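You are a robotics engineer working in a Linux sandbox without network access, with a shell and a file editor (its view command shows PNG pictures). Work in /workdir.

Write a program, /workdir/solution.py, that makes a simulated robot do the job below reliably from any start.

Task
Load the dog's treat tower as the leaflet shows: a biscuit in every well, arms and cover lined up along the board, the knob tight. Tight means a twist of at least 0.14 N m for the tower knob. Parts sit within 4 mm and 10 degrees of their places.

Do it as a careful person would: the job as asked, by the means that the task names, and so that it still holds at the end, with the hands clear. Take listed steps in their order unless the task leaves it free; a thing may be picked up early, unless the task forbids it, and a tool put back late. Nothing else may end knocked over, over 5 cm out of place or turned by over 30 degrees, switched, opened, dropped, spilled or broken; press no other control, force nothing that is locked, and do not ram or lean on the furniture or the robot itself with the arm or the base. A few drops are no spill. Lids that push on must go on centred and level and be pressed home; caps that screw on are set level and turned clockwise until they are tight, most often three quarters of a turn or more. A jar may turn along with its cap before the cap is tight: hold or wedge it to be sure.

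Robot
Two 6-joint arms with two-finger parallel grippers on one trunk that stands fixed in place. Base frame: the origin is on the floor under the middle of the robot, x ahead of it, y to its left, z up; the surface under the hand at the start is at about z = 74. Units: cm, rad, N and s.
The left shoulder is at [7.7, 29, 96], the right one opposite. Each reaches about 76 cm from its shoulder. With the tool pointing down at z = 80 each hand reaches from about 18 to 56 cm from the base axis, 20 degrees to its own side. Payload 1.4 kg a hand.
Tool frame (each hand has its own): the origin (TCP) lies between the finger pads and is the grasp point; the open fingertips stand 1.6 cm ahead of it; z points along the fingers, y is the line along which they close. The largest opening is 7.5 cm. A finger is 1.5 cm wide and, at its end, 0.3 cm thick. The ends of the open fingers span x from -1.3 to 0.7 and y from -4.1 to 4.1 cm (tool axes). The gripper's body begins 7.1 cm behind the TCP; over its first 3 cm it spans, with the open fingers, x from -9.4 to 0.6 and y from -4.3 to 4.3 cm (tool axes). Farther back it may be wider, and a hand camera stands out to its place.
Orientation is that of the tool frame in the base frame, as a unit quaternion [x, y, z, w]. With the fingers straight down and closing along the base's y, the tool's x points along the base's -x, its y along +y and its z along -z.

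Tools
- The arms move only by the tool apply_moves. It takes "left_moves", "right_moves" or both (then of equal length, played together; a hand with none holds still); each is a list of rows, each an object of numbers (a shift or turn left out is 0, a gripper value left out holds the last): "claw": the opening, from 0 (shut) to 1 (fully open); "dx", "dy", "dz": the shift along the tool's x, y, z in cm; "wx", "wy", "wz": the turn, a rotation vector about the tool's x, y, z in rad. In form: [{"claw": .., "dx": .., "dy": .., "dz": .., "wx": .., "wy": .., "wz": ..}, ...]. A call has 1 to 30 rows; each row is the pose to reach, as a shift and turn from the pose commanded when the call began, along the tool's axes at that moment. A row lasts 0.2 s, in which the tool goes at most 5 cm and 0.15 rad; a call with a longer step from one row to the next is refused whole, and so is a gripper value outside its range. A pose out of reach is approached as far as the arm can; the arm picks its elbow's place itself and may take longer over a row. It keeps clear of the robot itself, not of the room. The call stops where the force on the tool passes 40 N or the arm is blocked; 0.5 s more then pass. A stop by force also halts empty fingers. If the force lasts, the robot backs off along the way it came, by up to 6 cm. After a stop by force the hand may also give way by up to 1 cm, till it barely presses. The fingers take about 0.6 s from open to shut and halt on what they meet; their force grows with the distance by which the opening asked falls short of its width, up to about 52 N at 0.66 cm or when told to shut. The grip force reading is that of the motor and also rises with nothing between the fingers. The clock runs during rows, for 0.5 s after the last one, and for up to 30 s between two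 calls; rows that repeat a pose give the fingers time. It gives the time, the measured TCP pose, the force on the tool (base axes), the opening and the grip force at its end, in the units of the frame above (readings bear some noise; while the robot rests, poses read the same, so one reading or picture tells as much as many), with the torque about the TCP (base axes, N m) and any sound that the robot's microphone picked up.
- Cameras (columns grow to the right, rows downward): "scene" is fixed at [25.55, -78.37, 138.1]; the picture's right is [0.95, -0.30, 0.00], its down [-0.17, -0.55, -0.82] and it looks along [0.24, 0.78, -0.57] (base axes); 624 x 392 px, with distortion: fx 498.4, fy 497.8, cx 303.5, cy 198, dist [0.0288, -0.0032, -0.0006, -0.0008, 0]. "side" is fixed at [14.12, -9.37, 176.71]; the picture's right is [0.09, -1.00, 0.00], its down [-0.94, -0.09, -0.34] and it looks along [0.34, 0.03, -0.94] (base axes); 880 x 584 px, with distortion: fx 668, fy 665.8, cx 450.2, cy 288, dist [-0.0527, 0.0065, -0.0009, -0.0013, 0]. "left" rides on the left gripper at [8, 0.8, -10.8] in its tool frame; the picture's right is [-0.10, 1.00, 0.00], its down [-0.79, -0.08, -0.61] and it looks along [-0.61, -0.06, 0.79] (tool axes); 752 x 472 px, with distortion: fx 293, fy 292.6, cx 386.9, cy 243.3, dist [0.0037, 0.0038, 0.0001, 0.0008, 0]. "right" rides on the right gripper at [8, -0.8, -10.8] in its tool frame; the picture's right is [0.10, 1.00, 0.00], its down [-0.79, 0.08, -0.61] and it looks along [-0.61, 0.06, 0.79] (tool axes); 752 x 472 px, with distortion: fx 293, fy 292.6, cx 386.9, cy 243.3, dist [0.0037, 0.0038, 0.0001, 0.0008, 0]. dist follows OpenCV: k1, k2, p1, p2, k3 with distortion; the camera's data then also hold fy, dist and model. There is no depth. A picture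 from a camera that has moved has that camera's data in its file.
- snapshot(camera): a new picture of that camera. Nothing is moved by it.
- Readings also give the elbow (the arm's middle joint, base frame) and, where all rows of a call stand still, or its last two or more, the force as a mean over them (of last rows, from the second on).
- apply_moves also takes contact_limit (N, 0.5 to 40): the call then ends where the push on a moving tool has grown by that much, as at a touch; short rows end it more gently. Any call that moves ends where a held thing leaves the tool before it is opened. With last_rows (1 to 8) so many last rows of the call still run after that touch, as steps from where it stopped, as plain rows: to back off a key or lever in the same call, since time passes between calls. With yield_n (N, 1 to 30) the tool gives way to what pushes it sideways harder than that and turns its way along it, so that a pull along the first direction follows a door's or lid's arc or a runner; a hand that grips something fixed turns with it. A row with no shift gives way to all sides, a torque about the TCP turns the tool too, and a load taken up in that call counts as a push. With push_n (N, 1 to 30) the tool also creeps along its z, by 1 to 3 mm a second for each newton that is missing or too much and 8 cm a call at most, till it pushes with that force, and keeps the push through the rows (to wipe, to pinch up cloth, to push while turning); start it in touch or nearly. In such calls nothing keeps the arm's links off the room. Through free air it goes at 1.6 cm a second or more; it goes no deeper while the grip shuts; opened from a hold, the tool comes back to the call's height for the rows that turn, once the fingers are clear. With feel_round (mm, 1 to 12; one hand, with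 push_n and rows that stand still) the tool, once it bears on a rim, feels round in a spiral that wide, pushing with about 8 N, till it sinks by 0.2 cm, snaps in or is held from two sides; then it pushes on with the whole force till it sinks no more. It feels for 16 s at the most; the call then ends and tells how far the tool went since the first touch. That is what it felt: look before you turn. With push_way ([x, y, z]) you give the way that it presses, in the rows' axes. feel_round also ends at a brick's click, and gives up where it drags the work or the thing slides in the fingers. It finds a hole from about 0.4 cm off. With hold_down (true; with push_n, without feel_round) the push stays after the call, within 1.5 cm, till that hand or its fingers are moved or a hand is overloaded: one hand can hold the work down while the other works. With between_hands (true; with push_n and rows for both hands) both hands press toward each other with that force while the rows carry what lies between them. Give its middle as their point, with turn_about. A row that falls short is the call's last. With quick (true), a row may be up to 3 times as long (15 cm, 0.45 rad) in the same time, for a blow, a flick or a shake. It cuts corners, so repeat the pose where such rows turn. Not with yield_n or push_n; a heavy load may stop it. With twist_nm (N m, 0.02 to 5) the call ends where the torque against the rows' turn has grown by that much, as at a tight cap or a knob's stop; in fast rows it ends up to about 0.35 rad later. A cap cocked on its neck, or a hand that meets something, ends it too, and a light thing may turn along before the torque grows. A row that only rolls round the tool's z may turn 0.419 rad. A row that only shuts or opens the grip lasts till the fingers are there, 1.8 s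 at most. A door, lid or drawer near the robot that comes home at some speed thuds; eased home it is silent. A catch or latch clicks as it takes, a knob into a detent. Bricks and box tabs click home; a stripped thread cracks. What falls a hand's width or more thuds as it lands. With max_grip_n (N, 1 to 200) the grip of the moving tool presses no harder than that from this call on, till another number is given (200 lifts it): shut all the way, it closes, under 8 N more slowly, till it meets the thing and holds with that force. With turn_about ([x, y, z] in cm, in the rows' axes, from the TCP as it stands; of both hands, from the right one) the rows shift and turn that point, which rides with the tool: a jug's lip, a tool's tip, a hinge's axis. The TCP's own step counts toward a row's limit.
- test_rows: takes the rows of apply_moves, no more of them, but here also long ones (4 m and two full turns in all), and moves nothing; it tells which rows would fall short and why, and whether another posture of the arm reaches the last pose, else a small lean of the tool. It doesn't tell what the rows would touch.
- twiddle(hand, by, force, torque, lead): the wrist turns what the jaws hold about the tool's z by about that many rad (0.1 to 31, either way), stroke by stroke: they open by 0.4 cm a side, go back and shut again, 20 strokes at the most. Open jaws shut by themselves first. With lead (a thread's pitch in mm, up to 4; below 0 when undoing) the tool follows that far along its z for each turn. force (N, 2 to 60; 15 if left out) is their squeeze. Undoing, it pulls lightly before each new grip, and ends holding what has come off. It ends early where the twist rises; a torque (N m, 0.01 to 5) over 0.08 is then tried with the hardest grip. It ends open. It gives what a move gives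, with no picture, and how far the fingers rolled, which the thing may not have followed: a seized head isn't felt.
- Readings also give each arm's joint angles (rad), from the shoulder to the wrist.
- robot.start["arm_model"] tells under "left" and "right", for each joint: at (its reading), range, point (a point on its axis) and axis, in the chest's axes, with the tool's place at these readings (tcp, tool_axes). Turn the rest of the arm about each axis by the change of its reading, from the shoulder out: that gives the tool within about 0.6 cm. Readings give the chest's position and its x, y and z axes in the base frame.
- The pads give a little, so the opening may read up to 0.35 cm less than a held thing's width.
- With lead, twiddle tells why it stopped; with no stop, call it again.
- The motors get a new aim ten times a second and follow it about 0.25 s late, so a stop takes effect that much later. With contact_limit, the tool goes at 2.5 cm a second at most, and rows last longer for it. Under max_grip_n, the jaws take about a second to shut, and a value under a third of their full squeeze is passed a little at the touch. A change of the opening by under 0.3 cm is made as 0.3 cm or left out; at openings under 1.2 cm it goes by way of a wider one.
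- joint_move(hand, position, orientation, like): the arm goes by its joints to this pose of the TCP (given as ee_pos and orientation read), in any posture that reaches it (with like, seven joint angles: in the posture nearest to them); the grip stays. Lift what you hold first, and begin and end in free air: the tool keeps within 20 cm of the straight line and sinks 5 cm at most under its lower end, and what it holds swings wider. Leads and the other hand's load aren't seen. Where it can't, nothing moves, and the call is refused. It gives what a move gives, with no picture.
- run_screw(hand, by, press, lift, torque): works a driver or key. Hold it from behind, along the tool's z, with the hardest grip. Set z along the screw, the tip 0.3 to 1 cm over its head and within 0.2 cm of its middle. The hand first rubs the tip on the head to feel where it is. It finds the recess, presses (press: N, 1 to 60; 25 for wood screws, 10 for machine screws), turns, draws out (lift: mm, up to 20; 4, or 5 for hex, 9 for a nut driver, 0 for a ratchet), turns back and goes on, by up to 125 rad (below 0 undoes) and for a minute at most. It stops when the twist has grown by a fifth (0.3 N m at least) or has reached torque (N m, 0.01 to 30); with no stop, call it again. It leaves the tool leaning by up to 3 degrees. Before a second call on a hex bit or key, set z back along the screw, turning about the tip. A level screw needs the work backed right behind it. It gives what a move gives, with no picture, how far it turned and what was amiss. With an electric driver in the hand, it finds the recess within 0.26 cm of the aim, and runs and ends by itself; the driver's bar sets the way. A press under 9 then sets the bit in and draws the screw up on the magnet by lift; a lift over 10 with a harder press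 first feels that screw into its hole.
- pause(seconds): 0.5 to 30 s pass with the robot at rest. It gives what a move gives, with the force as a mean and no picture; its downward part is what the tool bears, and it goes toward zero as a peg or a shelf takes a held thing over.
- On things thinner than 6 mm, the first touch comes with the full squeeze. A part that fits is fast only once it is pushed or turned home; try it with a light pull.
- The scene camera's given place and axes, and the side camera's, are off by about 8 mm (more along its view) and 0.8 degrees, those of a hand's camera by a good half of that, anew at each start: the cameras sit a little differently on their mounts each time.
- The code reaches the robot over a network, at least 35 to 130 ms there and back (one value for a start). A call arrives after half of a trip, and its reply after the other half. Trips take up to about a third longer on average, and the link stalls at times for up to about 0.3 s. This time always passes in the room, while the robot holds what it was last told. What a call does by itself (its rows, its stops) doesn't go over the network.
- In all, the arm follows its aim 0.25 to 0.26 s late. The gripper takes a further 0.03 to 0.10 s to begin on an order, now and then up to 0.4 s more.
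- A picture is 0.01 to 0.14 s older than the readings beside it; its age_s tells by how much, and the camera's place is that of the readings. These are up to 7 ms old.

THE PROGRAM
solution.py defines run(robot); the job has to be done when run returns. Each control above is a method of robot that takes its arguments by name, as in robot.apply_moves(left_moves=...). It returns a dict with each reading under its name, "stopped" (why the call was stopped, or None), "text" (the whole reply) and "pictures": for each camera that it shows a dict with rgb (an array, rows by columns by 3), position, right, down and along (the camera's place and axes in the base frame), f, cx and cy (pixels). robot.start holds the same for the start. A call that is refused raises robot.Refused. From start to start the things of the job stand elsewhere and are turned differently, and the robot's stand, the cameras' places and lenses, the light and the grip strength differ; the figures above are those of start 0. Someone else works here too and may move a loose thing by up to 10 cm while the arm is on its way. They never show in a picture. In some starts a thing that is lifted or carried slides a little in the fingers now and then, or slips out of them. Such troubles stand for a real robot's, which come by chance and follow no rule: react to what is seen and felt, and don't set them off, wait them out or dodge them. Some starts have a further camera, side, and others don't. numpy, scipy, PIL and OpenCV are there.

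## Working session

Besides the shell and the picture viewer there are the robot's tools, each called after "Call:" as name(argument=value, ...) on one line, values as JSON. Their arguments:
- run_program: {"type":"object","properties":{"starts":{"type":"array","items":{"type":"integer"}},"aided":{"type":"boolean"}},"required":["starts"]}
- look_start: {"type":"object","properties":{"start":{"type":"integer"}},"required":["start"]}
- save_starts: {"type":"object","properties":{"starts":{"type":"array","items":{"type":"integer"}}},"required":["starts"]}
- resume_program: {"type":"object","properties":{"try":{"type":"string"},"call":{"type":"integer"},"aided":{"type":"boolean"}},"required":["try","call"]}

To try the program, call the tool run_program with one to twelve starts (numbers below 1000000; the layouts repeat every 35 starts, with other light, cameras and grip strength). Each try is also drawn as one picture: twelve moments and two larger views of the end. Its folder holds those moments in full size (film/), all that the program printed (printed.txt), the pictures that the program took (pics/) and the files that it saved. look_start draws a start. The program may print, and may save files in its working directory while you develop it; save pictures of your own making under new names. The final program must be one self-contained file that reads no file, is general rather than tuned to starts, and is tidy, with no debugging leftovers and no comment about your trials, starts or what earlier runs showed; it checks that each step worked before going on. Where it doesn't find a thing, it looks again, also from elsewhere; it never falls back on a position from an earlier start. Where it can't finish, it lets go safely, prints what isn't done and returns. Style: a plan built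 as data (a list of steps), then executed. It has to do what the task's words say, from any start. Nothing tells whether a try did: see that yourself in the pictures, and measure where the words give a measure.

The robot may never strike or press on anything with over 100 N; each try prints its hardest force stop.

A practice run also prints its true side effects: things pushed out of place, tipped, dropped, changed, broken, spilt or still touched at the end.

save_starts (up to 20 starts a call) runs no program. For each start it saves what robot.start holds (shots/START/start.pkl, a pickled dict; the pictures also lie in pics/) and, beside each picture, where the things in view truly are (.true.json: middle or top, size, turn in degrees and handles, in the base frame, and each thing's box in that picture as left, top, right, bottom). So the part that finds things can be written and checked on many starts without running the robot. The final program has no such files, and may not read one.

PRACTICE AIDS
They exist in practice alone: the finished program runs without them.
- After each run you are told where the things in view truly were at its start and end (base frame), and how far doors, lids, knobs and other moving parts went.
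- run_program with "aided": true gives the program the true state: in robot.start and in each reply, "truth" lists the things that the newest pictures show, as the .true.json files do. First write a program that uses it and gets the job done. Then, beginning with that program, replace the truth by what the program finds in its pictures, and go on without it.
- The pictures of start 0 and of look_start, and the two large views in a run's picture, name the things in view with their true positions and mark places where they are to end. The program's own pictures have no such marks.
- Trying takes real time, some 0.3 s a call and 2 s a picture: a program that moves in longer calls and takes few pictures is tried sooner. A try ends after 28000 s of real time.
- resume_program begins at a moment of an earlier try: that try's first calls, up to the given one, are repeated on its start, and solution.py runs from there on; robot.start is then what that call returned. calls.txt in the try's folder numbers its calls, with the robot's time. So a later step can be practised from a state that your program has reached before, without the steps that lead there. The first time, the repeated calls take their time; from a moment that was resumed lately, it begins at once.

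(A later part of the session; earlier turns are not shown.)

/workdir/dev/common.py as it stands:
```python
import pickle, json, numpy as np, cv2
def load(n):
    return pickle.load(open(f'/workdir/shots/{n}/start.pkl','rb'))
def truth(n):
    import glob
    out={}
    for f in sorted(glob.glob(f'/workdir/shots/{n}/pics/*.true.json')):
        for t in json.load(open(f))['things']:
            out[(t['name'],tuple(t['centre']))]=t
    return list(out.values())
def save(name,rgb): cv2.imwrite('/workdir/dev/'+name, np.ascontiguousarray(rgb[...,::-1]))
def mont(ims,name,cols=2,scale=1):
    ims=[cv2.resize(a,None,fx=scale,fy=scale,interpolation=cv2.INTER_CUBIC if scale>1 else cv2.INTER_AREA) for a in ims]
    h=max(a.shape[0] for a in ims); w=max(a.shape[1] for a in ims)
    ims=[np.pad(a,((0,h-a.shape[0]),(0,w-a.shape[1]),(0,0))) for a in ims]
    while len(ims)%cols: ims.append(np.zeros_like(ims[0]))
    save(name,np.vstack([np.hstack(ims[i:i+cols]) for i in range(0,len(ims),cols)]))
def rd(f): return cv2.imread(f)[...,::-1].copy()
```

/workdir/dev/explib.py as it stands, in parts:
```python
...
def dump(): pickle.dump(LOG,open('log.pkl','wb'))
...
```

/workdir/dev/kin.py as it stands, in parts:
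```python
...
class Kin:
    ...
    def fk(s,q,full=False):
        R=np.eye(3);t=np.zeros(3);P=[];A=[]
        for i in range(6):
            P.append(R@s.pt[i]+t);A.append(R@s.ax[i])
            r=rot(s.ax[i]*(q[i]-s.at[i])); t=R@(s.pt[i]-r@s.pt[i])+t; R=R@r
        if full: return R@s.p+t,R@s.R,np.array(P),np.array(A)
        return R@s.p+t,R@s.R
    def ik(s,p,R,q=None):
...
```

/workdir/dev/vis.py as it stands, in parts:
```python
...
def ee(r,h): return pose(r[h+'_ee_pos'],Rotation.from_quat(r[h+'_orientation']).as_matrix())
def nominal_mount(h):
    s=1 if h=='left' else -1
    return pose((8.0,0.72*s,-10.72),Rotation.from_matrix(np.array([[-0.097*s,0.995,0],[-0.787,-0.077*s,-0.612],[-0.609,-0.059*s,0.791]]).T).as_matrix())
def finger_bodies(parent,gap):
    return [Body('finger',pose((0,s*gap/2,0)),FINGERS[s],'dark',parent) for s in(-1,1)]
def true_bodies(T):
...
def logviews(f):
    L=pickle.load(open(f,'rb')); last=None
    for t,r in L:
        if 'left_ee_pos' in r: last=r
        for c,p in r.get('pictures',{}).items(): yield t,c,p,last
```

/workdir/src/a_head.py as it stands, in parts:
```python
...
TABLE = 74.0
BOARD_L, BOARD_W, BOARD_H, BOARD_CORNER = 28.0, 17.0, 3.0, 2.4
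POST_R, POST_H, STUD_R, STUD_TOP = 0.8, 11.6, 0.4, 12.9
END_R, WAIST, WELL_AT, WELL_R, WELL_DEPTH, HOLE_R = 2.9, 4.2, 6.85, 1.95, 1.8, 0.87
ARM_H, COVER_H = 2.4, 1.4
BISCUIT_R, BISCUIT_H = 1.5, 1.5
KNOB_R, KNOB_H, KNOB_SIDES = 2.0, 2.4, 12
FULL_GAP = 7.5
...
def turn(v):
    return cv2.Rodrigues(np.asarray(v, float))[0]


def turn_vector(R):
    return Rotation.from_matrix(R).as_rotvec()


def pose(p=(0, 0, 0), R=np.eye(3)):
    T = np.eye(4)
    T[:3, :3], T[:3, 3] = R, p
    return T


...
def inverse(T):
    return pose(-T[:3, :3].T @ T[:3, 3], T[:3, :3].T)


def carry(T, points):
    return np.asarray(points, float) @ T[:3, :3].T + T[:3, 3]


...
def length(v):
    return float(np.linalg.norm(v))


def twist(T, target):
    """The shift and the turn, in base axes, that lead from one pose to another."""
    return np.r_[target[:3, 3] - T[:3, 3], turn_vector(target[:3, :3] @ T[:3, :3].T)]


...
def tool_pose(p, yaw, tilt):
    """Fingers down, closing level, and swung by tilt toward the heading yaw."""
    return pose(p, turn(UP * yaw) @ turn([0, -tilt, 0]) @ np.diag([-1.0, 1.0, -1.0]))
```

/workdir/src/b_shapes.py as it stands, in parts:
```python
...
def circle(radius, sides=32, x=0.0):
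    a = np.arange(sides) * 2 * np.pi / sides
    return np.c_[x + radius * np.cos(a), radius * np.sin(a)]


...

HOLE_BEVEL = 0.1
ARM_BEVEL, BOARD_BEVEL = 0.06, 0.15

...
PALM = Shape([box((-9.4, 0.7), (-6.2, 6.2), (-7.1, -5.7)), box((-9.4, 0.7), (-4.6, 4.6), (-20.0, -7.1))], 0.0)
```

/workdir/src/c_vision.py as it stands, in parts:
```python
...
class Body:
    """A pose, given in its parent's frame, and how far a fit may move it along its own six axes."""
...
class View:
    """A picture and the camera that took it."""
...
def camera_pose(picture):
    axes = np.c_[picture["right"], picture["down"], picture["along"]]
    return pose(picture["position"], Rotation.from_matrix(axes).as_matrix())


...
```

```bash
cd /workdir; python - <<'E'
import re
s=open('src/a_head.py').read()
s=s.replace("28.0, 17.0, 3.0, 2.4","28.0, 17.0, 3.3, 2.25").replace("0.8, 11.6, 0.4, 12.9","0.79, 11.65, 0.38, 12.9").replace("2.9, 4.2, 6.85, 1.95, 1.8, 0.87","2.91, 4.0, 6.8, 2.0, 1.8, 0.84").replace("= 1.5, 1.5","= 1.5, 1.47").replace("2.0, 2.4, 12","1.97, 2.38, 12")
open('src/a_head.py','w').write(s)
s=open('src/b_shapes.py').read()
s=s.replace("HOLE_BEVEL = 0.1","HOLE_BEVEL = 0.07").replace("0.06, 0.15","0.08, 0.35")
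open('src/b_shapes.py','w').write(s)
E
cat > dev/t3.py <<'E'
from vis import *
out=[]
for n,fs in ((0,['005_start0','007_start0','007_start35']),(4,['007_start4'])):
  B=[b for b in true_bodies(truth(n)) if not(n==4 and b.name=='knob')]
  for f in fs:
    for t,c,p,r in logviews(f'/workdir/runs/{f}/log.pkl'):
        if c not in('left','right') or t.split()[-1] in('wall','fing','g1','g2','g3'): continue
        cam=Body('cam',camera_pose(p),doubt=[1,1,1,.06,.06,.06])
        tool=Body('tool',inverse(nominal_mount(c)),parent=cam,doubt=[.4,.4,.4,.01,.01,.01])
        v=View(p,cam); F=finger_bodies(tool,7.5); palm=Body('palm',pose(),PALM,None,tool)
        fit([v],F,[palm],reach=18); tool.doubt*=0
        fit([v],B,F+[palm],reach=36)
        sup=sum(b.seen*b.support for b in B)/sum(b.seen for b in B)
        cam.doubt*=5; fit([v],B,F+[palm],reach=9)
        out.append(dict(run=f,hand=c,q=np.array(r[c+'_joint angles']),read=ee(r,c),camread=camera_pose(p),cam=cam.local,sup=sup,seen=sum(b.seen*b.support for b in B),tag=t))
pickle.dump(out,open('cal.pkl','wb'))
print(len(out),[round(o['sup'],2) for o in out])
E
cd dev; time python t3.py
```

```text
95 [np.float64(0.32), np.float64(0.68), np.float64(0.59), np.float64(0.76), np.float64(0.64), np.float64(0.61), np.float64(0.51), np.float64(0.63), np.float64(0.75), np.float64(0.73), np.float64(0.09), np.float64(0.64), np.float64(0.67), np.float64(0.76), np.float64(0.7), np.float64(0.77), np.float64(0.35), np.float64(0.68), np.float64(0.69), np.float64(0.64), np.float64(0.75), np.float64(0.76), np.float64(0.77), np.float64(0.76), np.float64(0.72), np.float64(0.69), np.float64(0.75), np.float64(0.72), np.float64(0.73), np.float64(0.75), np.float64(0.79), np.float64(0.77), np.float64(0.41), np.float64(0.77), np.float64(0.76), np.float64(0.42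), np.float64(0.77), np.float64(0.35), np.float64(0.76), np.float64(0.76), np.float64(0.7), np.float64(0.75), np.float64(0.76), np.float64(0.26), np.float64(0.75), np.float64(0.68), np.float64(0.72), np.float64(0.56), np.float64(0.67), np.float64(0.68), np.float64(0.67), np.float64(0.7), np.float64(0.67), np.float64(0.7), np.float64(0.69), np.float64(0.74), np.float64(0.68), np.float64(0.71), np.float64(0.76), np.float64(0.75), np.float64(0.3), np.float64(0.76), np.float64(0.27), np.float64(0.76), np.float64(0.73), np.float64(0.25), np.float64(0.73), np.float64(0.75), np.float64(0.3), np.float64(0.76), np.float64(0.76), np.float64(0.78), np.float64(0.68), np.float64(0.66), np.float64(0.56), np.float64(0.66), np.float64(0.29), np.float64(0.71), np.float64(0.6), np.float64(0.75), np.float64(0.75), np.float64(0.22), np.float64(0.22), np.float64(0.78), np.float64(0.78), np.float64(0.68), np.float64(0.8), np.float64(0.7), np.float64(0.76), np.float64(0.75), np.float64(0.72), np.float64(0.76), np.float64(0.81), np.float64(0.67), np.float64(0.78)]
real	0m33.050s
user	0m40.507s
sys	0m0.495s
```

```bash
cd /workdir/dev; cat > t4.py <<'E'
from vis import *
from kin import Kin
from scipy.optimize import least_squares
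D=pickle.load(open('cal.pkl','rb'))
def grav(K,q):
    p,R,P,A=K.fk(q,True)
    pts=[(1,(P[1]+P[2])/2,1.2),(2,(P[2]+P[3])/2,1.0),(3,(P[3]+P[4])/2,0.35),(4,P[5],0.35),(5,p+R@np.array([-3,0,-10]),0.7)]
    return np.array([sum(m*9.81*A[j]@np.cross((c-P[j])/100,[0,0,-1]) for k,c,m in pts if k>=j) for j in range(6)])
for runs,n in ((['005_start0','007_start0'],0),(['007_start35'],0),(['007_start4'],4)):
  for h in('left','right'):
    K=Kin(load(n),h); d=[o for o in D if o['run'] in runs and o['hand']==h and o['sup']>0.55 and o['seen']>60]
    Q=[o['q'][K.idx] for o in d]; G=[grav(K,q) for q in Q]
    for mode in (0,1,2):
      def res(x,prior=True):
        r=[]
        for o,q,g in zip(d,Q,G):
            dq=x[:6]+(x[12:18]*g if mode>0 else 0)+(x[18:24]*np.tanh(g/0.05) if mode>1 else 0)
            T=pose(*K.fk(q+dq))@nominal_mount(h)@pose(x[6:9],turn(x[9:12]))
            e=twist(T,o['cam']); r.append(np.r_[e[:3]/0.1,e[3:]/0.003])
        r=np.array(r)
        if not prior: return r*[.1,.1,.1,.172,.172,.172]
        return np.r_[r.ravel(),x[:6]/.06,x[6:9]/.4,x[9:12]/.01,x[12:18]/.03,x[18:]/.02]
      s=least_squares(res,np.zeros(24),loss='soft_l1'); r=res(s.x,False)
      print(runs[-1],h,len(d),mode,'rms',np.sqrt((r**2).mean(0)),'off',np.degrees(s.x[:6]),'mount',s.x[6:9],np.degrees(s.x[9:12]))
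      if mode: print('      compl deg/Nm',np.degrees(s.x[12:18]),'lash',np.degrees(s.x[18:]))
    print(np.array(G).min(0),np.array(G).max(0))
E
python t4.py
```

```text
007_start0 left 17 0 rms [0.26 0.33 0.15 0.14 0.19 0.42] off [ 0.45  2.21 -3.08  3.91  1.78 -0.53] mount [-0.1   0.35  1.09] [ 0.11 -0.46 -0.21]
007_start0 left 17 1 rms [0.25 0.34 0.14 0.15 0.18 0.42] off [ 0.45  2.54 -2.81  3.91  1.84 -0.51] mount [-0.11  0.29  1.14] [-0.01 -0.5  -0.22]
      compl deg/Nm [ 0.   -0.03 -0.11  0.56  0.84 -0.02] lash [0. 0. 0. 0. 0. 0.]
007_start0 left 17 2 rms [0.25 0.34 0.14 0.15 0.18 0.42] off [ 0.45  2.32 -2.6   3.59  1.84 -0.51] mount [-0.11  0.29  1.14] [ 0.01 -0.5  -0.22]
      compl deg/Nm [ 0.   -0.03 -0.1   0.55  1.08 -0.02] lash [-0.    0.22 -0.24  0.31 -0.04 -0.14]
[ 0.    7.28  4.69  0.15 -0.11 -0.  ] [ 0.   12.3   5.71  1.07  0.14  0.  ]
007_start0 right 20 0 rms [0.13 0.24 0.21 0.23 0.29 0.24] off [ 0.58  2.29 -3.09  4.16  2.26 -2.49] mount [ 0.25  0.68 -0.19] [0.55 0.56 0.12]
007_start0 right 20 1 rms [0.14 0.25 0.15 0.18 0.21 0.23] off [ 0.58  3.01 -6.18  4.48  2.06 -2.56] mount [ 0.27  0.57 -0.12] [0.5  0.34 0.02]
      compl deg/Nm [ 0.   -0.08  0.56  0.    1.23  0.03] lash [0. 0. 0. 0. 0. 0.]
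007_start0 right 20 2 rms [0.14 0.25 0.14 0.2  0.21 0.22] off [ 0.61  2.85 -6.37  4.94  2.03 -2.55] mount [ 0.24  0.54 -0.05] [0.32 0.29 0.01]
      compl deg/Nm [ 0.   -0.09  0.64  0.07 -0.15  0.02] lash [-0.    0.25 -0.35 -0.26  0.27  0.18]
[ 0.    6.51  4.14 -0.   -0.03 -0.  ] [ 0.   11.98  5.67  1.13  0.09  0.  ]
007_start35 left 13 0 rms [0.34 0.34 0.13 0.14 0.2  0.52] off [ 0.39  1.89 -1.72  2.96  1.89 -1.18] mount [ 0.55  0.14 -0.73] [-0.37 -0.61 -0.82]
007_start35 left 13 1 rms [0.33 0.34 0.13 0.14 0.21 0.52] off [ 0.39  2.03 -1.56  2.96  1.91 -1.18] mount [ 0.54  0.13 -0.72] [-0.43 -0.62 -0.83]
      compl deg/Nm [-0.   -0.01 -0.04  0.18  0.44 -0.  ] lash [0. 0. 0. 0. 0. 0.]
007_start35 left 13 2 rms [0.33 0.34 0.13 0.14 0.2  0.52] off [ 0.39  1.82 -1.47  2.67  1.91 -1.18] mount [ 0.54  0.13 -0.72] [-0.4  -0.62 -0.83]
      compl deg/Nm [-0.   -0.01 -0.03  0.19  0.78 -0.  ] lash [-0.    0.18 -0.15  0.27 -0.06 -0.02]
[ 0.    7.28  4.69  0.16 -0.11 -0.  ] [ 0.   11.45  5.42  0.72  0.15  0.  ]
007_start35 right 8 0 rms [0.09 0.13 0.16 0.1  0.05 0.19] off [ 0.43  1.78 -1.01  2.81  2.25 -2.59] mount [-0.19  0.77 -0.29] [ 0.31 -0.05 -0.02]
007_start35 right 8 1 rms [0.09 0.13 0.12 0.11 0.07 0.19] off [ 0.38  1.88 -4.23  2.96  2.28 -2.63] mount [-0.18  0.83 -0.27] [0.33 0.   0.01]
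      compl deg/Nm [-0.   -0.02  0.66 -0.6  -0.22  0.01] lash [0. 0. 0. 0. 0. 0.]
007_start35 right 8 2 rms [0.09 0.13 0.12 0.11 0.07 0.19] off [ 0.36  1.7  -4.01  2.69  2.3  -2.64] mount [-0.16  0.83 -0.27] [0.37 0.02 0.02]
      compl deg/Nm [-0.   -0.02  0.68 -0.61 -0.04  0.01] lash [ 0.    0.17 -0.3   0.24 -0.06  0.12]
[ 0.    6.48  4.95  0.3  -0.    0.  ] [0.   9.83 5.34 0.66 0.09 0.  ]
007_start4 left 10 0 rms [0.11 0.17 0.13 0.16 0.18 0.29] off [ 0.36  2.65 -3.16  3.22  0.81 -1.91] mount [ 0.43  0.35 -0.4 ] [ 0.22 -0.17 -0.25]
007_start4 left 10 1 rms [0.1  0.16 0.12 0.13 0.2  0.27] off [ 0.38  2.6  -4.46  3.57  0.71 -1.9 ] mount [ 0.46  0.35 -0.35] [ 0.03 -0.06 -0.16]
      compl deg/Nm [-0.    0.01  0.23 -0.13  1.92 -0.02] lash [0. 0. 0. 0. 0. 0.]
007_start4 left 10 2 rms [0.11 0.16 0.12 0.13 0.2  0.27] off [ 0.37  2.39 -4.21  3.33  0.7  -1.91] mount [ 0.46  0.35 -0.34] [ 0.01 -0.05 -0.16]
      compl deg/Nm [-0.    0.01  0.23 -0.13  1.49 -0.02] lash [ 0.    0.22 -0.31  0.28  0.08 -0.2 ]
[ 0.    7.31  4.68  0.15 -0.06 -0.  ] [ 0.   11.54  5.42  0.72  0.15  0.  ]
007_start4 right 12 0 rms [0.06 0.07 0.06 0.08 0.09 0.26] off [-0.56  0.58  0.21 -0.05 -0.69 -0.34] mount [ 0.04 -0.09 -0.02] [0.03 0.15 0.08]
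007_start4 right 12 1 rms [0.06 0.08 0.06 0.08 0.09 0.25] off [-0.55  0.47 -0.86  0.11 -0.68 -0.34] mount [ 0.03 -0.08  0.01] [-0.05  0.15  0.09]
      compl deg/Nm [ 0.    0.01  0.21 -0.21  0.91  0.09] lash [0. 0. 0. 0. 0. 0.]
007_start4 right 12 2 rms [0.07 0.08 0.06 0.08 0.08 0.22] off [-0.55  0.56 -0.78  0.28 -0.7  -0.35] mount [ 0.02 -0.06  0.04] [-0.3   0.11  0.06]
      compl deg/Nm [ 0.    0.    0.2  -0.22 -0.51  0.07] lash [-0.    0.06 -0.08  0.03  0.3   0.79]
[ 0.    6.48  4.94  0.3  -0.06 -0.  ] [ 0.   10.79  5.33  0.7   0.09  0.  ]
```

```bash
cd /workdir/dev; cat > t5.py <<'E'
from vis import *
from kin import Kin
from scipy.optimize import least_squares
D=pickle.load(open('cal.pkl','rb'))
for i,o in enumerate(D):
    pr=[p for p in D[:i] if p['run']==o['run'] and p['hand']==o['hand']]
    o['dq']=o['q']-pr[-1]['q'] if pr else None
for runs,n in ((['005_start0','007_start0'],0),(['007_start35'],0),(['007_start4'],4)):
  for h in('left','right'):
    K=Kin(load(n),h); d=[o for o in D if o['run'] in runs and o['hand']==h and o['sup']>0.55 and o['seen']>60 and o['dq'] is not None]
    Q=[o['q'][K.idx] for o in d]; S=[np.tanh(o['dq'][K.idx]/0.02) for o in d]
    def res(x,prior=True):
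        r=[]
        for o,q,g in zip(d,Q,S):
            dq=x[:6]+x[12:18]*g+x[18:24]*(q-np.mean(Q,0))
            T=pose(*K.fk(q+dq))@nominal_mount(h)@pose(x[6:9],turn(x[9:12]))
            e=twist(T,o['cam']); r.append(np.r_[e[:3]/0.07,e[3:]/0.002])
        r=np.array(r)
        if not prior: return r*[.07,.07,.07,.115,.115,.115]
        return np.r_[r.ravel(),x[:6]/.06,x[6:9]/.4,x[9:12]/.01,x[12:18]/.02,x[18:]/.02]
    s=least_squares(res,np.zeros(24),loss='soft_l1'); r=res(s.x,False)
    print(runs[-1],h,len(d),'rms',np.sqrt((r**2).mean(0)),'off',np.degrees(s.x[:6]),'mount',s.x[6:9],np.degrees(s.x[9:12]))
    print('      lash',np.degrees(s.x[12:18]),'gain%',100*s.x[18:])
E
python t5.py
```

```text
007_start0 left 15 rms [0.26 0.36 0.12 0.12 0.24 0.32] off [ 0.37  2.36 -3.43  4.05  1.83 -0.49] mount [-0.14  0.26  0.99] [ 0.15 -0.45 -0.18]
      lash [ 0.11 -0.02  0.09  0.01 -0.13 -0.23] gain% [-0.91 -1.07 -1.36 -0.49  0.04 -0.18]
007_start0 right 19 rms [0.15 0.21 0.15 0.14 0.24 0.19] off [ 0.61  2.51 -4.01  4.69  2.33 -2.56] mount [ 0.31  0.45 -0.22] [0.62 0.65 0.12]
      lash [ 0.04 -0.12  0.08 -0.01 -0.1  -0.22] gain% [-1.14 -0.82 -0.76 -1.17  0.43 -0.49]
007_start35 left 12 rms [0.31 0.35 0.12 0.11 0.15 0.43] off [ 0.36  2.19 -1.91  2.9   1.8  -1.1 ] mount [ 0.56  0.19 -0.92] [-0.4  -0.49 -0.68]
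      lash [ 0.16 -0.02  0.2  -0.   -0.07 -0.09] gain% [-0.9  -0.25 -0.78  1.06 -0.69 -0.45]
007_start35 right 7 rms [0.07 0.05 0.1  0.05 0.03 0.11] off [ 0.1   1.45  0.49  2.02  2.57 -2.55] mount [-0.2   1.27 -0.31] [-0.2   0.06  0.07]
      lash [-0.2  -0.21 -0.1   0.13 -0.02  0.23] gain% [ 0.27 -0.03  0.37  0.39  0.37  1.18]
007_start4 left 9 rms [0.08 0.14 0.1  0.22 0.06 0.19] off [ 0.43  3.14 -3.91  3.27  0.72 -1.8 ] mount [ 0.47  0.41 -0.59] [ 0.41 -0.07 -0.18]
      lash [ 0.05  0.29  0.73  0.48 -0.18 -0.06] gain% [-0.76  0.02  0.52  0.73  0.31 -1.14]
007_start4 right 11 rms [0.06 0.07 0.05 0.07 0.08 0.15] off [-0.55  0.45  0.38  0.02 -0.68 -0.34] mount [ 0.   -0.06  0.09] [-0.08  0.12  0.08]
      lash [ 0.06 -0.04  0.03 -0.   -0.08 -0.08] gain% [0.81 0.48 0.03 0.46 0.05 0.02]
```

```bash
cd /workdir/dev; cat > t6.py <<'E'
from vis import *
from kin import Kin
D=pickle.load(open('cal.pkl','rb'))
for i,o in enumerate(D):
    pr=[p for p in D[:i] if p['run']==o['run'] and p['hand']==o['hand']]
    o['dq']=o['q']-pr[-1]['q'] if pr else np.zeros(7)
for runs,n,h,m in ((['005_start0','007_start0'],0,'left',[-.1,.3,.6]),(['007_start35'],0,'left',[.5,.1,-.5]),(['005_start0','007_start0'],0,'right',[.25,.6,-.2])):
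    K=Kin(load(n),h); d=[o for o in D if o['run'] in runs and o['hand']==h and o['sup']>0.55 and o['seen']>60]
    print(runs,h)
    for o in sorted(d,key=lambda o:o['q'][0]):
        q=o['q'][K.idx]; T=o['cam']@inverse(nominal_mount(h)@pose(m)); q2,e=K.ik(T[:3,3],T[:3,:3],q)
        print(q,np.sign(o['dq'][K.idx]).astype(int),np.degrees(q2-q),'%.2f %d'%(o['sup'],o['seen']))
E
python t6.py
```

```text
['005_start0', '007_start0'] left
[0.01 1.1  0.84 0.66 1.59 0.03] [-1  1 -1  1 -1 -1] [  0.92   6.43 -11.68   8.89   2.     0.05] 0.68 156
[ 0.1   0.61  1.13  1.09  1.18 -0.84] [-1 -1  1 -1 -1 -1] [ 0.53  3.59 -4.68  4.53  1.65 -0.22] 0.72 294
[ 0.13  0.63  1.22  1.08  1.48 -0.34] [0 0 0 0 0 0] [ 0.45  3.56 -4.76  4.4   1.26 -0.53] 0.75 311
[ 0.17  0.56  1.22  0.8   1.49 -0.14] [ 1 -1  1  1 -1 -1] [ 0.58  3.63 -4.8   4.45  1.33 -0.36] 0.69 290
[0.18 1.01 1.1  0.56 1.65 0.16] [-1  1 -1 -1  1 -1] [ 0.65  4.46 -7.54  6.33  1.22 -0.23] 0.77 199
[0.2  0.77 1.15 0.9  1.62 0.16] [0 0 0 0 0 0] [ 0.63  3.55 -4.86  4.22  1.16 -0.68] 0.70 276
[ 0.21  0.9   0.73  1.32  1.49 -0.37] [-1  1 -1  1  1  1] [ 0.79  5.12 -8.17  6.35  1.35 -0.53] 0.75 331
[ 0.21  0.28  1.46  1.07  1.52 -0.14] [ 1 -1  1 -1  1  1] [ 0.55  3.04 -3.03  3.16  1.25 -0.65] 0.79 331
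[ 0.23  0.64  1.24  0.83  1.21 -0.61] [-1 -1  1 -1 -1 -1] [ 0.44  3.04 -4.09  4.35  1.84 -0.3 ] 0.69 258
[ 0.23  0.73  0.92  1.37  1.5  -0.45] [ 1  1 -1  1  1 -1] [ 0.52  4.57 -7.03  5.55  1.44 -0.46] 0.76 282
[ 0.3   0.54  1.2   0.99  1.29 -0.52] [ 1 -1  1 -1  1  1] [ 0.7   2.96 -3.66  3.95  1.66 -0.49] 0.73 251
[ 0.31  1.08  0.31  1.46  1.52 -0.17] [ 1  1 -1  1  1  1] [ 1.73  2.96 -3.82  4.35  1.36 -0.38] 0.77 339
[0.45 0.68 1.09 0.84 1.75 0.29] [-1 -1  1 -1  1  1] [ 0.03  3.54 -4.82  4.3   1.04 -1.07] 0.72 330
[ 0.49  0.78  1.2   0.33  1.56 -0.01] [ 1  1 -1 -1  1  1] [ 0.09  3.83 -5.73  5.31  0.88 -0.84] 0.64 205
[ 0.51  1.07  0.33  1.46  1.56 -0.  ] [ 1 -1  1  0  1  1] [ 1.8   3.47 -4.73  4.58  1.5  -0.33] 0.76 289
[0.53 0.8  0.73 1.23 1.75 0.45] [ 1  1 -1  1  1  1] [ 0.18  4.1  -6.23  4.94  1.33 -1.02] 0.75 404
[0.65 0.59 1.13 1.02 1.88 0.61] [ 1  1 -1 -1  1  1] [-0.15  2.6  -3.03  3.    1.15 -1.48] 0.77 404
['007_start35'] left
[ 0.1   0.61  1.14  1.09  1.18 -0.84] [-1 -1  1 -1 -1 -1] [-0.36  2.9  -3.78  4.8   0.87 -1.36] 0.67 285
[ 0.13  0.62  1.22  1.07  1.48 -0.34] [0 0 0 0 0 0] [-0.02  1.81 -2.45  3.72  0.58 -1.19] 0.68 286
[ 0.21  0.91  0.71  1.34  1.49 -0.37] [-1  1 -1  1  1  1] [ 0.4   2.18 -3.26  4.35  0.72 -1.13] 0.69 321
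[ 0.22  0.28  1.45  1.08  1.52 -0.14] [ 1 -1  1 -1  1  1] [ 0.14  1.32 -1.22  2.85  0.59 -1.22] 0.74 311
[ 0.23  0.64  1.24  0.83  1.21 -0.62] [-1 -1  1 -1 -1 -1] [-0.4   2.   -2.37  3.98  1.02 -1.21] 0.67 278
[ 0.23  0.74  0.9   1.38  1.51 -0.45] [ 1  1 -1  1  1 -1] [ 0.07  2.47 -4.13  4.72  0.86 -1.1 ] 0.72 271
[ 0.3   0.54  1.2   0.99  1.29 -0.52] [ 1 -1  1 -1  1  1] [-0.04  1.87 -2.12  3.82  0.78 -1.43] 0.70 264
[ 0.31  1.05  0.35  1.45  1.52 -0.17] [ 1  1 -1  1  1  1] [ 1.63 -3.12  7.64 -0.85  0.86 -0.92] 0.56 331
[0.45 0.67 1.09 0.84 1.75 0.29] [-1 -1  1 -1  1  1] [ 0.1   0.9  -0.28  2.01  0.79 -1.2 ] 0.68 319
[ 0.51  1.05  0.34  1.46  1.56 -0.  ] [ 1  0 -1  1  1  1] [ 1.63 -4.17  9.68 -2.27  1.01 -0.72] 0.67 304
[0.53 0.8  0.74 1.22 1.75 0.45] [ 1  1 -1  1  1  1] [ 0.37  0.6  -0.08  1.8   1.05 -1.21] 0.70 369
[0.56 0.43 1.41 0.8  1.85 0.45] [-1 -1  1 -1 -1 -1] [ 0.05  0.81  0.14  1.44  1.03 -1.21] 0.71 365
[0.65 0.59 1.13 1.02 1.88 0.61] [ 1  1 -1 -1  1  1] [ 0.3   0.63  0.03  1.53  1.21 -1.32] 0.68 360
['005_start0', '007_start0'] right
[0.15 0.98 1.11 0.43 1.67 0.14] [-1  1 -1  1 -1 -1] [ 0.98  3.4  -6.08  6.65  1.75 -2.32] 0.63 200
[0.17 1.09 0.86 0.86 1.61 0.16] [-1  1 -1 -1  1 -1] [ 1.2   3.44 -6.23  6.75  1.59 -2.33] 0.61 209
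[ 0.17  0.65  0.95  1.24  1.43 -0.48] [-1  1 -1  1 -1 -1] [ 0.64  4.25 -6.91  6.79  2.19 -2.47] 0.76 370
[0.18 1.05 0.9  1.02 1.6  0.19] [-1  1 -1 -1 -1 -1] [ 1.21  2.67 -4.37  4.89  2.13 -2.01] 0.64 220
[0.21 0.78 1.17 1.04 1.6  0.2 ] [-1 -1 -1  1  1  1] [ 0.84  3.02 -4.8   5.4   1.74 -2.34] 0.76 292
[ 0.21  0.65  1.23  0.61  1.51 -0.1 ] [ 1 -1  1  1 -1 -1] [ 0.74  2.86 -4.01  5.11  2.   -2.7 ] 0.75 302
[ 0.23  0.38  1.59  0.95  1.51 -0.27] [-1 -1  1 -1 -1 -1] [ 0.64  2.55 -3.29  4.64  2.07 -2.4 ] 0.77 273
[ 0.26  0.15  1.65  0.88  1.31 -0.46] [-1 -1  1 -1 -1 -1] [ 0.75  2.55 -2.56  4.13  2.28 -2.68] 0.76 331
[ 0.29  0.36  1.32  1.01  1.36 -0.42] [-1 -1  1 -1 -1 -1] [ 0.53  3.05 -3.96  5.1   2.17 -2.73] 0.75 281
[ 0.33  0.63  1.02  1.02  1.43 -0.29] [-1 -1 -1  1 -1 -1] [ 0.49  3.51 -5.19  5.79  2.14 -2.72] 0.76 261
[ 0.35  0.64  1.13  1.14  1.44 -0.56] [ 1  1  1  1  1 -1] [ 0.28  3.47 -5.31  6.03  1.97 -2.82] 0.76 310
[ 0.38  0.63  1.05  0.83  1.52 -0.08] [-1 -1 -1  1 -1 -1] [ 0.99  2.81 -3.58  4.72  2.24 -2.59] 0.76 228
[ 0.4   0.79  1.51  0.82  1.57 -0.1 ] [-1  1 -1  1  1 -1] [ 0.26  2.38 -4.09  5.27  1.87 -2.69] 0.59 173
[0.4  0.79 1.37 0.14 1.6  0.02] [-1 -1  1 -1  1  1] [ 0.79  2.54 -3.31  4.92  2.09 -2.95] 0.64 170
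[0.41 0.8  1.42 0.02 1.6  0.02] [ 1  1  1 -1  0  0] [ 0.5   3.21 -5.28  6.48  1.74 -3.11] 0.67 160
[ 0.41  0.35  1.37  1.04  1.57 -0.01] [0 0 0 0 0 0] [ 1.    2.87 -3.55  4.8   1.97 -2.64] 0.77 346
[ 0.45  0.47  1.37  0.96  1.56 -0.04] [-1 -1  1  1 -1 -1] [ 0.55  2.94 -3.72  4.91  2.21 -2.59] 0.75 351
[ 0.48  0.83  1.08  0.47  1.55 -0.02] [ 1  1 -1 -1  1  1] [ 0.62  3.16 -4.37  5.29  1.75 -3.11] 0.73 251
[0.57 0.68 1.62 0.82 1.56 0.06] [-1  1 -1  1  0 -1] [ 0.25  1.87 -2.9   4.1   1.88 -3.01] 0.68 178
[0.58 0.59 1.29 0.85 1.64 0.16] [ 1 -1  1 -1  1  1] [ 0.67  3.15 -3.97  4.98  1.9  -3.01] 0.70 281
```

```bash
cd /workdir/dev; cat > t7.py <<'E'
from vis import *
from kin import Kin
from scipy.optimize import least_squares
D=pickle.load(open('cal.pkl','rb'))
def fk(K,q,x):
    # x[j]: small pose error (6) inserted before joint j, in axes (radial-ish along next link, joint axis, third)
    T=np.eye(4)
    for j in range(6):
        nxt=(K.pt[j+1] if j<5 else K.p)-K.pt[j]; a=K.ax[j]; u=nxt-a*(nxt@a); u/=length(u); F=pose(K.pt[j],np.c_[u,a,np.cross(u,a)])
        T=T@F@pose(R=turn([0,q[j]-K.at[j],0]))@pose(x[j,:3],turn(x[j,3:]))@inverse(F)
    return T@pose(K.p,K.R)
def run(name,sig,show=False):
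  tot=[]
  for runs,n in ((['005_start0','007_start0'],0),(['007_start35'],0),(['007_start4'],4)):
    for h in('left','right'):
      K=Kin(load(n),h); d=[o for o in D if o['run'] in runs and o['hand']==h and o['sup']>0.55 and o['seen']>60]
      Q=[o['q'][K.idx] for o in d]; S=np.r_[sig.ravel(),[.4]*3,[.01]*3,[0,0,0,.01,.01,0]]; on=S>0
      def res(y,prior=True):
        x=np.zeros(48); x[on]=y*S[on]; r=[]
        for o,q in zip(d,Q):
            B=pose(K.pt[0]); T=B@pose(x[42:45],turn(x[45:48]))@inverse(B)@fk(K,q,x[:36].reshape(6,6))@nominal_mount(h)@pose(x[36:39],turn(x[39:42]))
            e=twist(T,o['cam']); r.append(np.r_[e[:3]/0.07,e[3:]/0.002])
        r=np.array(r)
        return np.r_[r.ravel(),y] if prior else (r*[.07,.07,.07,.115,.115,.115],x)
      s=least_squares(res,np.zeros(on.sum()),loss='soft_l1',max_nfev=15); r,x=res(s.x,False); tot.append(r)
      if show: print(runs[-1],h,np.sqrt((r**2).mean(0)),'\n',(x.reshape(8,6)*[1,1,1,57.3,57.3,57.3]).ravel()[on])
  print(name,np.sqrt((np.vstack(tot)**2).mean(0)),flush=True)
base=np.zeros((6,6)); base[:,4]=.06
run('offsets+base tilt',base)
for j in range(4):
  for k in (3,5):
    s=base.copy(); s[j,k]=.06; run(f'j{j} rot{k}',s)
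s=base.copy(); s[1:3,0]=.5; run('lengths',s)
s=base.copy(); s[:4,3]=.04; s[:4,5]=.04; run('all',s,True)
E
time python t7.py
```

```text
offsets+base tilt [0.2  0.25 0.15 0.15 0.2  0.34]
j0 rot3 [0.21 0.25 0.14 0.15 0.2  0.34]
j0 rot5 [0.21 0.23 0.1  0.16 0.19 0.34]
j1 rot3 [0.19 0.21 0.15 0.16 0.21 0.31]
j1 rot5 [0.2  0.23 0.15 0.16 0.19 0.32]
j2 rot3 [0.21 0.26 0.15 0.15 0.2  0.29]
j2 rot5 [0.2  0.24 0.15 0.16 0.19 0.34]
j3 rot3 [0.21 0.25 0.15 0.15 0.2  0.34]
j3 rot5 [0.2  0.25 0.15 0.15 0.19 0.34]
lengths [0.2  0.24 0.14 0.15 0.19 0.34]
007_start0 left [0.24 0.21 0.1  0.15 0.2  0.38] 
 [-1.2   0.25  3.73  1.13 -1.95 -1.19 -0.78 -2.48 -0.25  0.7   3.88  0.44  0.95 -0.21 -0.13  0.27  1.06  0.19 -0.34 -0.16  0.21 -0.25]
007_start0 right [0.11 0.19 0.11 0.21 0.29 0.19] 
 [  0.56   0.37 -11.99  -0.23 -10.4    0.52   0.02  -1.92  -0.09   1.19   4.33   1.73   3.96  -2.61   0.07   0.6   -0.53   0.35   0.64   0.24  -0.52  -0.67]
007_start35 left [0.3  0.19 0.12 0.12 0.21 0.32] 
 [ 0.26  0.7   1.55  1.56  0.24 -0.79 -0.94 -1.53  0.46  1.44  2.96 -0.59  0.1  -0.13  0.72  0.07 -0.78 -0.21 -0.21 -0.56  0.08 -0.18]
007_start35 right [0.12 0.12 0.16 0.11 0.08 0.18] 
 [-0.5   0.05 -0.84  0.01  0.89  0.09 -0.31 -2.31  0.19 -0.65  4.12 -0.15  0.93 -1.96 -0.14  0.29 -0.    0.2  -0.    0.   -0.08  0.02]
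007_start4 left [0.11 0.13 0.11 0.1  0.13 0.25] 
 [ 1.43 -0.22  1.25 -0.27  1.18  0.01 -0.54 -3.04  0.28  0.65  3.19 -0.38 -0.44 -1.59  0.54  0.26 -0.52  0.29 -0.04 -0.26  0.35 -0.03]
007_start4 right [0.06 0.07 0.05 0.08 0.1  0.25] 
 [-0.13 -0.79 -2.56 -0.12 -2.08  0.11 -0.23  0.41  0.14 -0.32  0.01  0.2  -1.6   0.16 -0.01 -0.17 -0.04  0.12  0.05  0.05 -0.18 -0.34]
all [0.18 0.17 0.11 0.15 0.2  0.28]
real	2m2.749s
user	2m2.721s
sys	0m0.200s
```

```bash
cd /workdir; cat > src/d_arm.py <<'E'
# ---------------------------------------------------------------- kinematics
class Chain:
    """The six moving joints of one arm."""

    def __init__(self, start, side):
        model = start["arm_model"][side]
        chest = pose(start["chest position"], np.array(start["chest axes"]).T)
        self.moving = [i for i, (low, high) in enumerate(model["range"]) if high > low]
        self.rest = np.array(model["at"])[self.moving]
        self.low, self.high = np.array(model["range"])[self.moving].T
        self.points = carry(chest, np.array(model["point"])[self.moving])
        axes = np.array(model["axis"])[self.moving] @ chest[:3, :3].T
        self.axes = axes / np.linalg.norm(axes, axis=1)[:, None]
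        self.tool = chest @ pose(model["tcp"], Rotation.from_matrix(np.array(model["tool_axes"]).T).as_matrix())

    def links(self, q):
        """How each link has moved from its rest."""
        T, out = np.eye(4), []
        for point, axis, angle in zip(self.points, self.axes, q - self.rest):
            R = turn(axis * angle)
            T = T @ pose(point - R @ point, R)
            out.append(T)
        return np.array(out)

    def forward(self, q):
        return self.links(q)[-1] @ self.tool

    def joints(self, q):
        """The tool's pose, and each joint's place and axis."""
        links = self.links(q)
        places = np.einsum("nij,nj->ni", links[:, :3, :3], self.points) + links[:, :3, 3]
        return links[-1] @ self.tool, places, np.einsum("nij,nj->ni", links[:, :3, :3], self.axes)

    def jacobian(self, q):
        T, places, axes = self.joints(q)
        return T, np.vstack([np.cross(axes, T[:3, 3] - places).T, axes.T])

    def solve(self, target, q, rounds=40):
        """The joint angles near q that come closest to a pose, and how far they fall short."""
        scale = np.array([1, 1, 1, 20, 20, 20.0])
        for _ in range(rounds):
            T, J = self.jacobian(q)
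            miss = twist(T, target) * scale
            if length(miss) < 0.003:
                break
            J = J * scale[:, None]
            step = J.T @ np.linalg.solve(J @ J.T + 0.3 * np.eye(6), miss)
            q = np.clip(q + step * min(1, 0.4 / np.abs(step).max()), self.low, self.high)
        return q, length(miss)


E
cat > dev/e2.py <<'E'
import pickle
LOG=[]
def run(robot):
    D=np.radians
    h='right'; C=Chain(robot.start,h)
    robot.joint_move(hand='left',position=[30,35,100],orientation=[0,1,0,0])
    T=tool_pose((54,-8,93),0.45,0.6)
    r=robot.joint_move(hand=h,position=list(T[:3,3]),orientation=list(Rotation.from_matrix(T[:3,:3]).as_quat()))
    r=robot.pause(seconds=1.5)
    qc,_=C.solve(T,np.array(r[h+'_joint angles'])[C.moving])
    print(robot.test_rows(right_moves=[{'dx':1.0}]))
    def go(q,tag,pic=True):
        nonlocal T,qc
        N=C.forward(q); d=inverse(T)@N; w=turn_vector(d[:3,:3])
        row=dict(zip(('dx','dy','dz','wx','wy','wz'),map(float,np.r_[d[:3,3],w])))
        r=robot.apply_moves(right_moves=[row]*3); T=N; qc=q
        p=robot.snapshot(camera=h)['pictures'][h] if pic else None
        LOG.append((tag,q,r,p))
    for j,step in ((0,0.008),(4,0.012),(5,0.012),(1,0.016),(2,0.012),(3,0.012)):
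        for s in [1]*4+[-1]*8+[1]*5:
            go(qc+np.eye(6)[j]*s*step,j,pic=j in(0,4,5) or len(LOG)%2==0)
    for j in range(6):
        for s in [1]*24:
            go(qc+np.eye(6)[j]*s*0.002*(-1 if j==1 else 1)*(3 if j==1 and len(LOG)%24<12 else 1),10+j,pic=False)
    pickle.dump(LOG,open('log.pkl','wb'))
E
cat src/a_head.py src/d_arm.py dev/e2.py > solution.py
```

```text
(no output)
```

Call:
run_program(starts=[0], aided=true)

```text
start 0: the program ran to its end; ended at 319 s after 326 calls; force stops 0; side effects: none; picture: runs/008_start0/film.png
truly, at the start (base frame, cm): treat tower board middle [62.0, -0.9, 80.4], turned -79.0 degrees; blue swivel arm middle [57.8, -21.2, 75.2], turned -3.0 degrees; dog biscuit middle [32.5, 5.8, 74.7], turned -61.0 degrees; dog biscuit middle [43.8, 10.2, 74.7], turned 168.0 degrees; yellow swivel arm middle [62.5, 29.1, 75.2], turned 2.0 degrees; dog biscuit middle [32.8, -4.4, 74.7], turned 62.0 degrees; dog biscuit middle [45.0, 3.1, 74.7], turned 107.0 degrees; green swivel arm middle [68.6, -33.4, 75.2], turned 166.0 degrees; dog biscuit middle [41.6, -15.1, 74.7], turned 24.0 degrees; dog biscuit middle [40.5, -6.5, 74.7], turned 153.0 degrees; white swivel cover middle [60.9, 20.9, 74.7], turned 1.0 degrees; tower knob middle [31.0, -13.3, 75.2], turned -70.0 degrees
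truly, at the end (base frame, cm): treat tower board middle [62.0, -0.9, 80.4], turned -79.0 degrees; blue swivel arm middle [57.8, -21.2, 75.2], turned -3.0 degrees; dog biscuit middle [32.5, 5.8, 74.7], turned -61.0 degrees; dog biscuit middle [43.8, 10.2, 74.7], turned 168.0 degrees; yellow swivel arm middle [62.5, 29.1, 75.2], turned 2.0 degrees; dog biscuit middle [32.8, -4.4, 74.7], turned 62.0 degrees; dog biscuit middle [45.0, 3.1, 74.7], turned 107.0 degrees; green swivel arm middle [68.6, -33.4, 75.2], turned 166.0 degrees; dog biscuit middle [41.6, -15.1, 74.7], turned 24.0 degrees; dog biscuit middle [40.5, -6.5, 74.7], turned 153.0 degrees; white swivel cover middle [60.9, 20.9, 74.7], turned 1.0 degrees; tower knob middle [31.0, -13.3, 75.2], turned -70.0 degrees; treat tower leaflet middle [84.5, 0.9, 87.3], turned -89.0 degrees
{'stopped': None, 'text': 'every row is in reach', 'every row is in reach': '', 'truth': [{'name': 'treat tower board', 'centre': [62.0, -0.9, 80.4], 'size': [28.0, 17.0, 12.9], 'yaw': -79.0, 'tilt': 0, 'foot_top_z': [74.0, 86.9]}, {'name': 'blue swivel arm', 'centre': [57.8, -21.2, 75.2], 'size': [19.5, 5.8, 2.4], 'yaw': -3.0, 'tilt': 0, 'foot_top_z': [74.0, 76.4]}, {'name': 'dog biscuit', 'centre': [32.5, 5.8, 74.7], 'size': [3.0, 3.0, 1.5], 'yaw': -61.0, 'tilt': 0, 'foot_top_z': [74.0, 75.5]}, {'name': 'dog biscuit', 'centre': [43.8, 10.2, 74.7], 'size': [3.0, 3.0, 1.5], 'yaw': 168.0, 'tilt': 0, 'foot_top_z': [74.0, 75.5]}, {'name': 'yellow swivel arm', 'centre': [62.5, 29.1, 75.2], 'size': [19.5, 5.8, 2.4], 'yaw': 2.0, 'tilt': 0, 'foot_top_z': [74.0, 76.4]}, {'name': 'dog biscuit', 'centre': [32.8, -4.4, 74.7], 'size': [3.0, 3.0, 1.5], 'yaw': 62.0, 'tilt': 0, 'foot_top_z': [74.0, 75.5]}, {'name': 'dog biscuit', 'centre': [45.0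, 3.1, 74.7], 'size': [3.0, 3.0, 1.5], 'yaw': 107.0, 'tilt': 0, 'foot_top_z': [74.0, 75.5]}, {'name': 'green swivel arm', 'centre': [68.6, -33.4, 75.2], 'size': [19.5, 5.8, 2.4], 'yaw': 166.0, 'tilt': 0, 'foot_top_z': [74.0, 76.4]}, {'name': 'dog biscuit', 'centre': [41.6, -15.1, 74.7], 'size': [3.0, 3.0, 1.5], 'yaw': 24.0, 'tilt': 0, 'foot_top_z': [74.0, 75.5]}, {'name': 'dog biscuit', 'centre': [40.5, -6.5, 74.7], 'size': [3.0, 3.0, 1.5], 'yaw': 153.0, 'tilt': 0, 'foot_top_z': [74.0, 75.5]}, {'name': 'white swivel cover', 'centre': [60.9, 20.9, 74.7], 'size': [19.5, 5.8, 1.4], 'yaw': 1.0, 'tilt': 0, 'foot_top_z': [74.0, 75.4]}, {'name': 'tower knob', 'centre': [31.0, -13.3, 75.2], 'size': [3.9, 3.9, 2.4], 'yaw': -70.0, 'tilt': 0, 'foot_top_z': [74.0, 76.4]}, {'name': 'treat tower leaflet', 'centre': [84.5, 0.9, 87.3], 'size': [42.0, 19.3, 26.5], 'yaw': -89.0, 'tilt': 0, 'foot_top_z': [74.0, 100.5]}], 'pictures': {}}
```

```bash
cd /workdir/dev; cat > t8.py <<'E'
from vis import *
import matplotlib; matplotlib.use('Agg'); import matplotlib.pyplot as plt
L=pickle.load(open('/workdir/runs/008_start0/log.pkl','rb')); C=Chain(load(0),'right'); c='right'
B=true_bodies(truth(0)); M=nominal_mount(c)@pose([.25,.6,-.2])
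fig,ax=plt.subplots(3,6,figsize=(20,10)); off=np.radians([.6,2.9,-4,5,2,-2.6])
rows=[]
for tag,qc,r,p in L:
    q=np.array(r[c+'_joint angles'])[C.moving]; q,_=C.solve(ee(r,c),q); qt=q*np.nan
    if p is not None:
        cam=Body('cam',C.forward(q+off)@M,doubt=[1,1,1,.03,.03,.03])
        tool=Body('tool',inverse(M),parent=cam); v=View(p,cam); F=finger_bodies(tool,7.5); palm=Body('palm',pose(),PALM,None,tool)
        fit([v],B,F+[palm],reach=14); fit([v],B,F+[palm],reach=9)
        qt,_=C.solve(cam.local@inverse(M),q)
    rows.append((tag,qc,q,qt))
pickle.dump(rows,open('hy.pkl','wb'))
for j in range(6):
    R=[x for x in rows if x[0]==j]; a=np.degrees(np.array([x[1:] for x in R]))
    ax[0,j].plot(a[:,0,j],a[:,1,j],'.-'); ax[0,j].set_title(f'j{j} read vs cmd')
    m=np.isfinite(a[:,2,j])
    k=[1,2,3] if j in(1,2,3) else [j]
    ax[1,j].plot(a[m,1,j],(a[m,2]-a[m,1])[:,k].sum(1),'.-'); ax[1,j].set_title('true-read vs read')
    R=[x for x in rows if x[0]==10+j]; a=np.degrees(np.array([x[1:] for x in R]))
    ax[2,j].plot(a[:,0,j],a[:,1,j],'.-')
for a in ax.ravel(): a.grid()
plt.tight_layout(); plt.savefig('a.png',dpi=75)
E
python t8.py
```

```text
Traceback (most recent call last):
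  File "/workdir/dev/t8.py", line 2, in <module>
    import matplotlib; matplotlib.use('Agg'); import matplotlib.pyplot as plt
    ^^^^^^^^^^^^^^^^^
ModuleNotFoundError: No module named 'matplotlib'
```

```bash
cd /workdir/dev; cat > plot.py <<'E'
import numpy as np, cv2
def panel(series,title='',w=330,h=260):
    im=np.full((h,w,3),255,np.uint8); cols=[(0,0,200),(200,0,0),(0,140,0),(200,120,0),(150,0,150),(0,150,150)]
    X=np.concatenate([np.asarray(s[0],float) for s in series]);Y=np.concatenate([np.asarray(s[1],float) for s in series])
    x0,x1,y0,y1=np.nanmin(X),np.nanmax(X)+1e-9,np.nanmin(Y),np.nanmax(Y)+1e-9
    f=lambda x,y:(int(45+(x-x0)/(x1-x0)*(w-55)),int(h-22-(y-y0)/(y1-y0)*(h-45)))
    for t in np.linspace(0,1,5):
        x,y=x0+t*(x1-x0),y0+t*(y1-y0)
        cv2.line(im,f(x,y0),f(x,y1),(225,)*3);cv2.line(im,f(x0,y),f(x1,y),(225,)*3)
        cv2.putText(im,'%.2f'%y,(0,f(x0,y)[1]+4),0,.38,(0,0,0)); cv2.putText(im,'%.2f'%x,(f(x,y0)[0]-22,h-6),0,.38,(0,0,0))
    for (xs,ys),c in zip(series,cols*5):
        P=[f(x,y) for x,y in zip(xs,ys) if np.isfinite(x+y)]
        for a,b in zip(P,P[1:]): cv2.line(im,a,b,c,1,cv2.LINE_AA)
        for a in P: cv2.circle(im,a,2,c,-1)
        if P: cv2.circle(im,P[0],5,c,1)
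    cv2.putText(im,title,(45,14),0,.45,(0,0,0)); return im
E
python - <<'E'
s=open('t8.py').read()
s=s.replace("import matplotlib; matplotlib.use('Agg'); import matplotlib.pyplot as plt","from plot import panel").replace("fig,ax=plt.subplots(3,6,figsize=(20,10)); ","")
s=s[:s.index("for j in range(6):")]+'''P=[[],[],[]]
for j in range(6):
    R=[x for x in rows if x[0]==j]; a=np.degrees(np.array([x[1:] for x in R]))
    P[0].append(panel([(a[:,0,j],a[:,1,j])],f'j{j} read vs cmd'))
    m=np.isfinite(a[:,2,j]); k=[1,2,3] if j in(1,2,3) else [j]
    P[1].append(panel([(a[m,1,j],(a[m,2]-a[m,1])[:,k].sum(1))],'true-read vs read'))
    R=[x for x in rows if x[0]==10+j]; a=np.degrees(np.array([x[1:] for x in R]))
    P[2].append(panel([(a[:,0,j],a[:,1,j])],'fine'))
mont(sum(P,[]),'a.png',6)
'''
open('t8.py','w').write(s)
E
python t8.py
```

```text
(no output)
```

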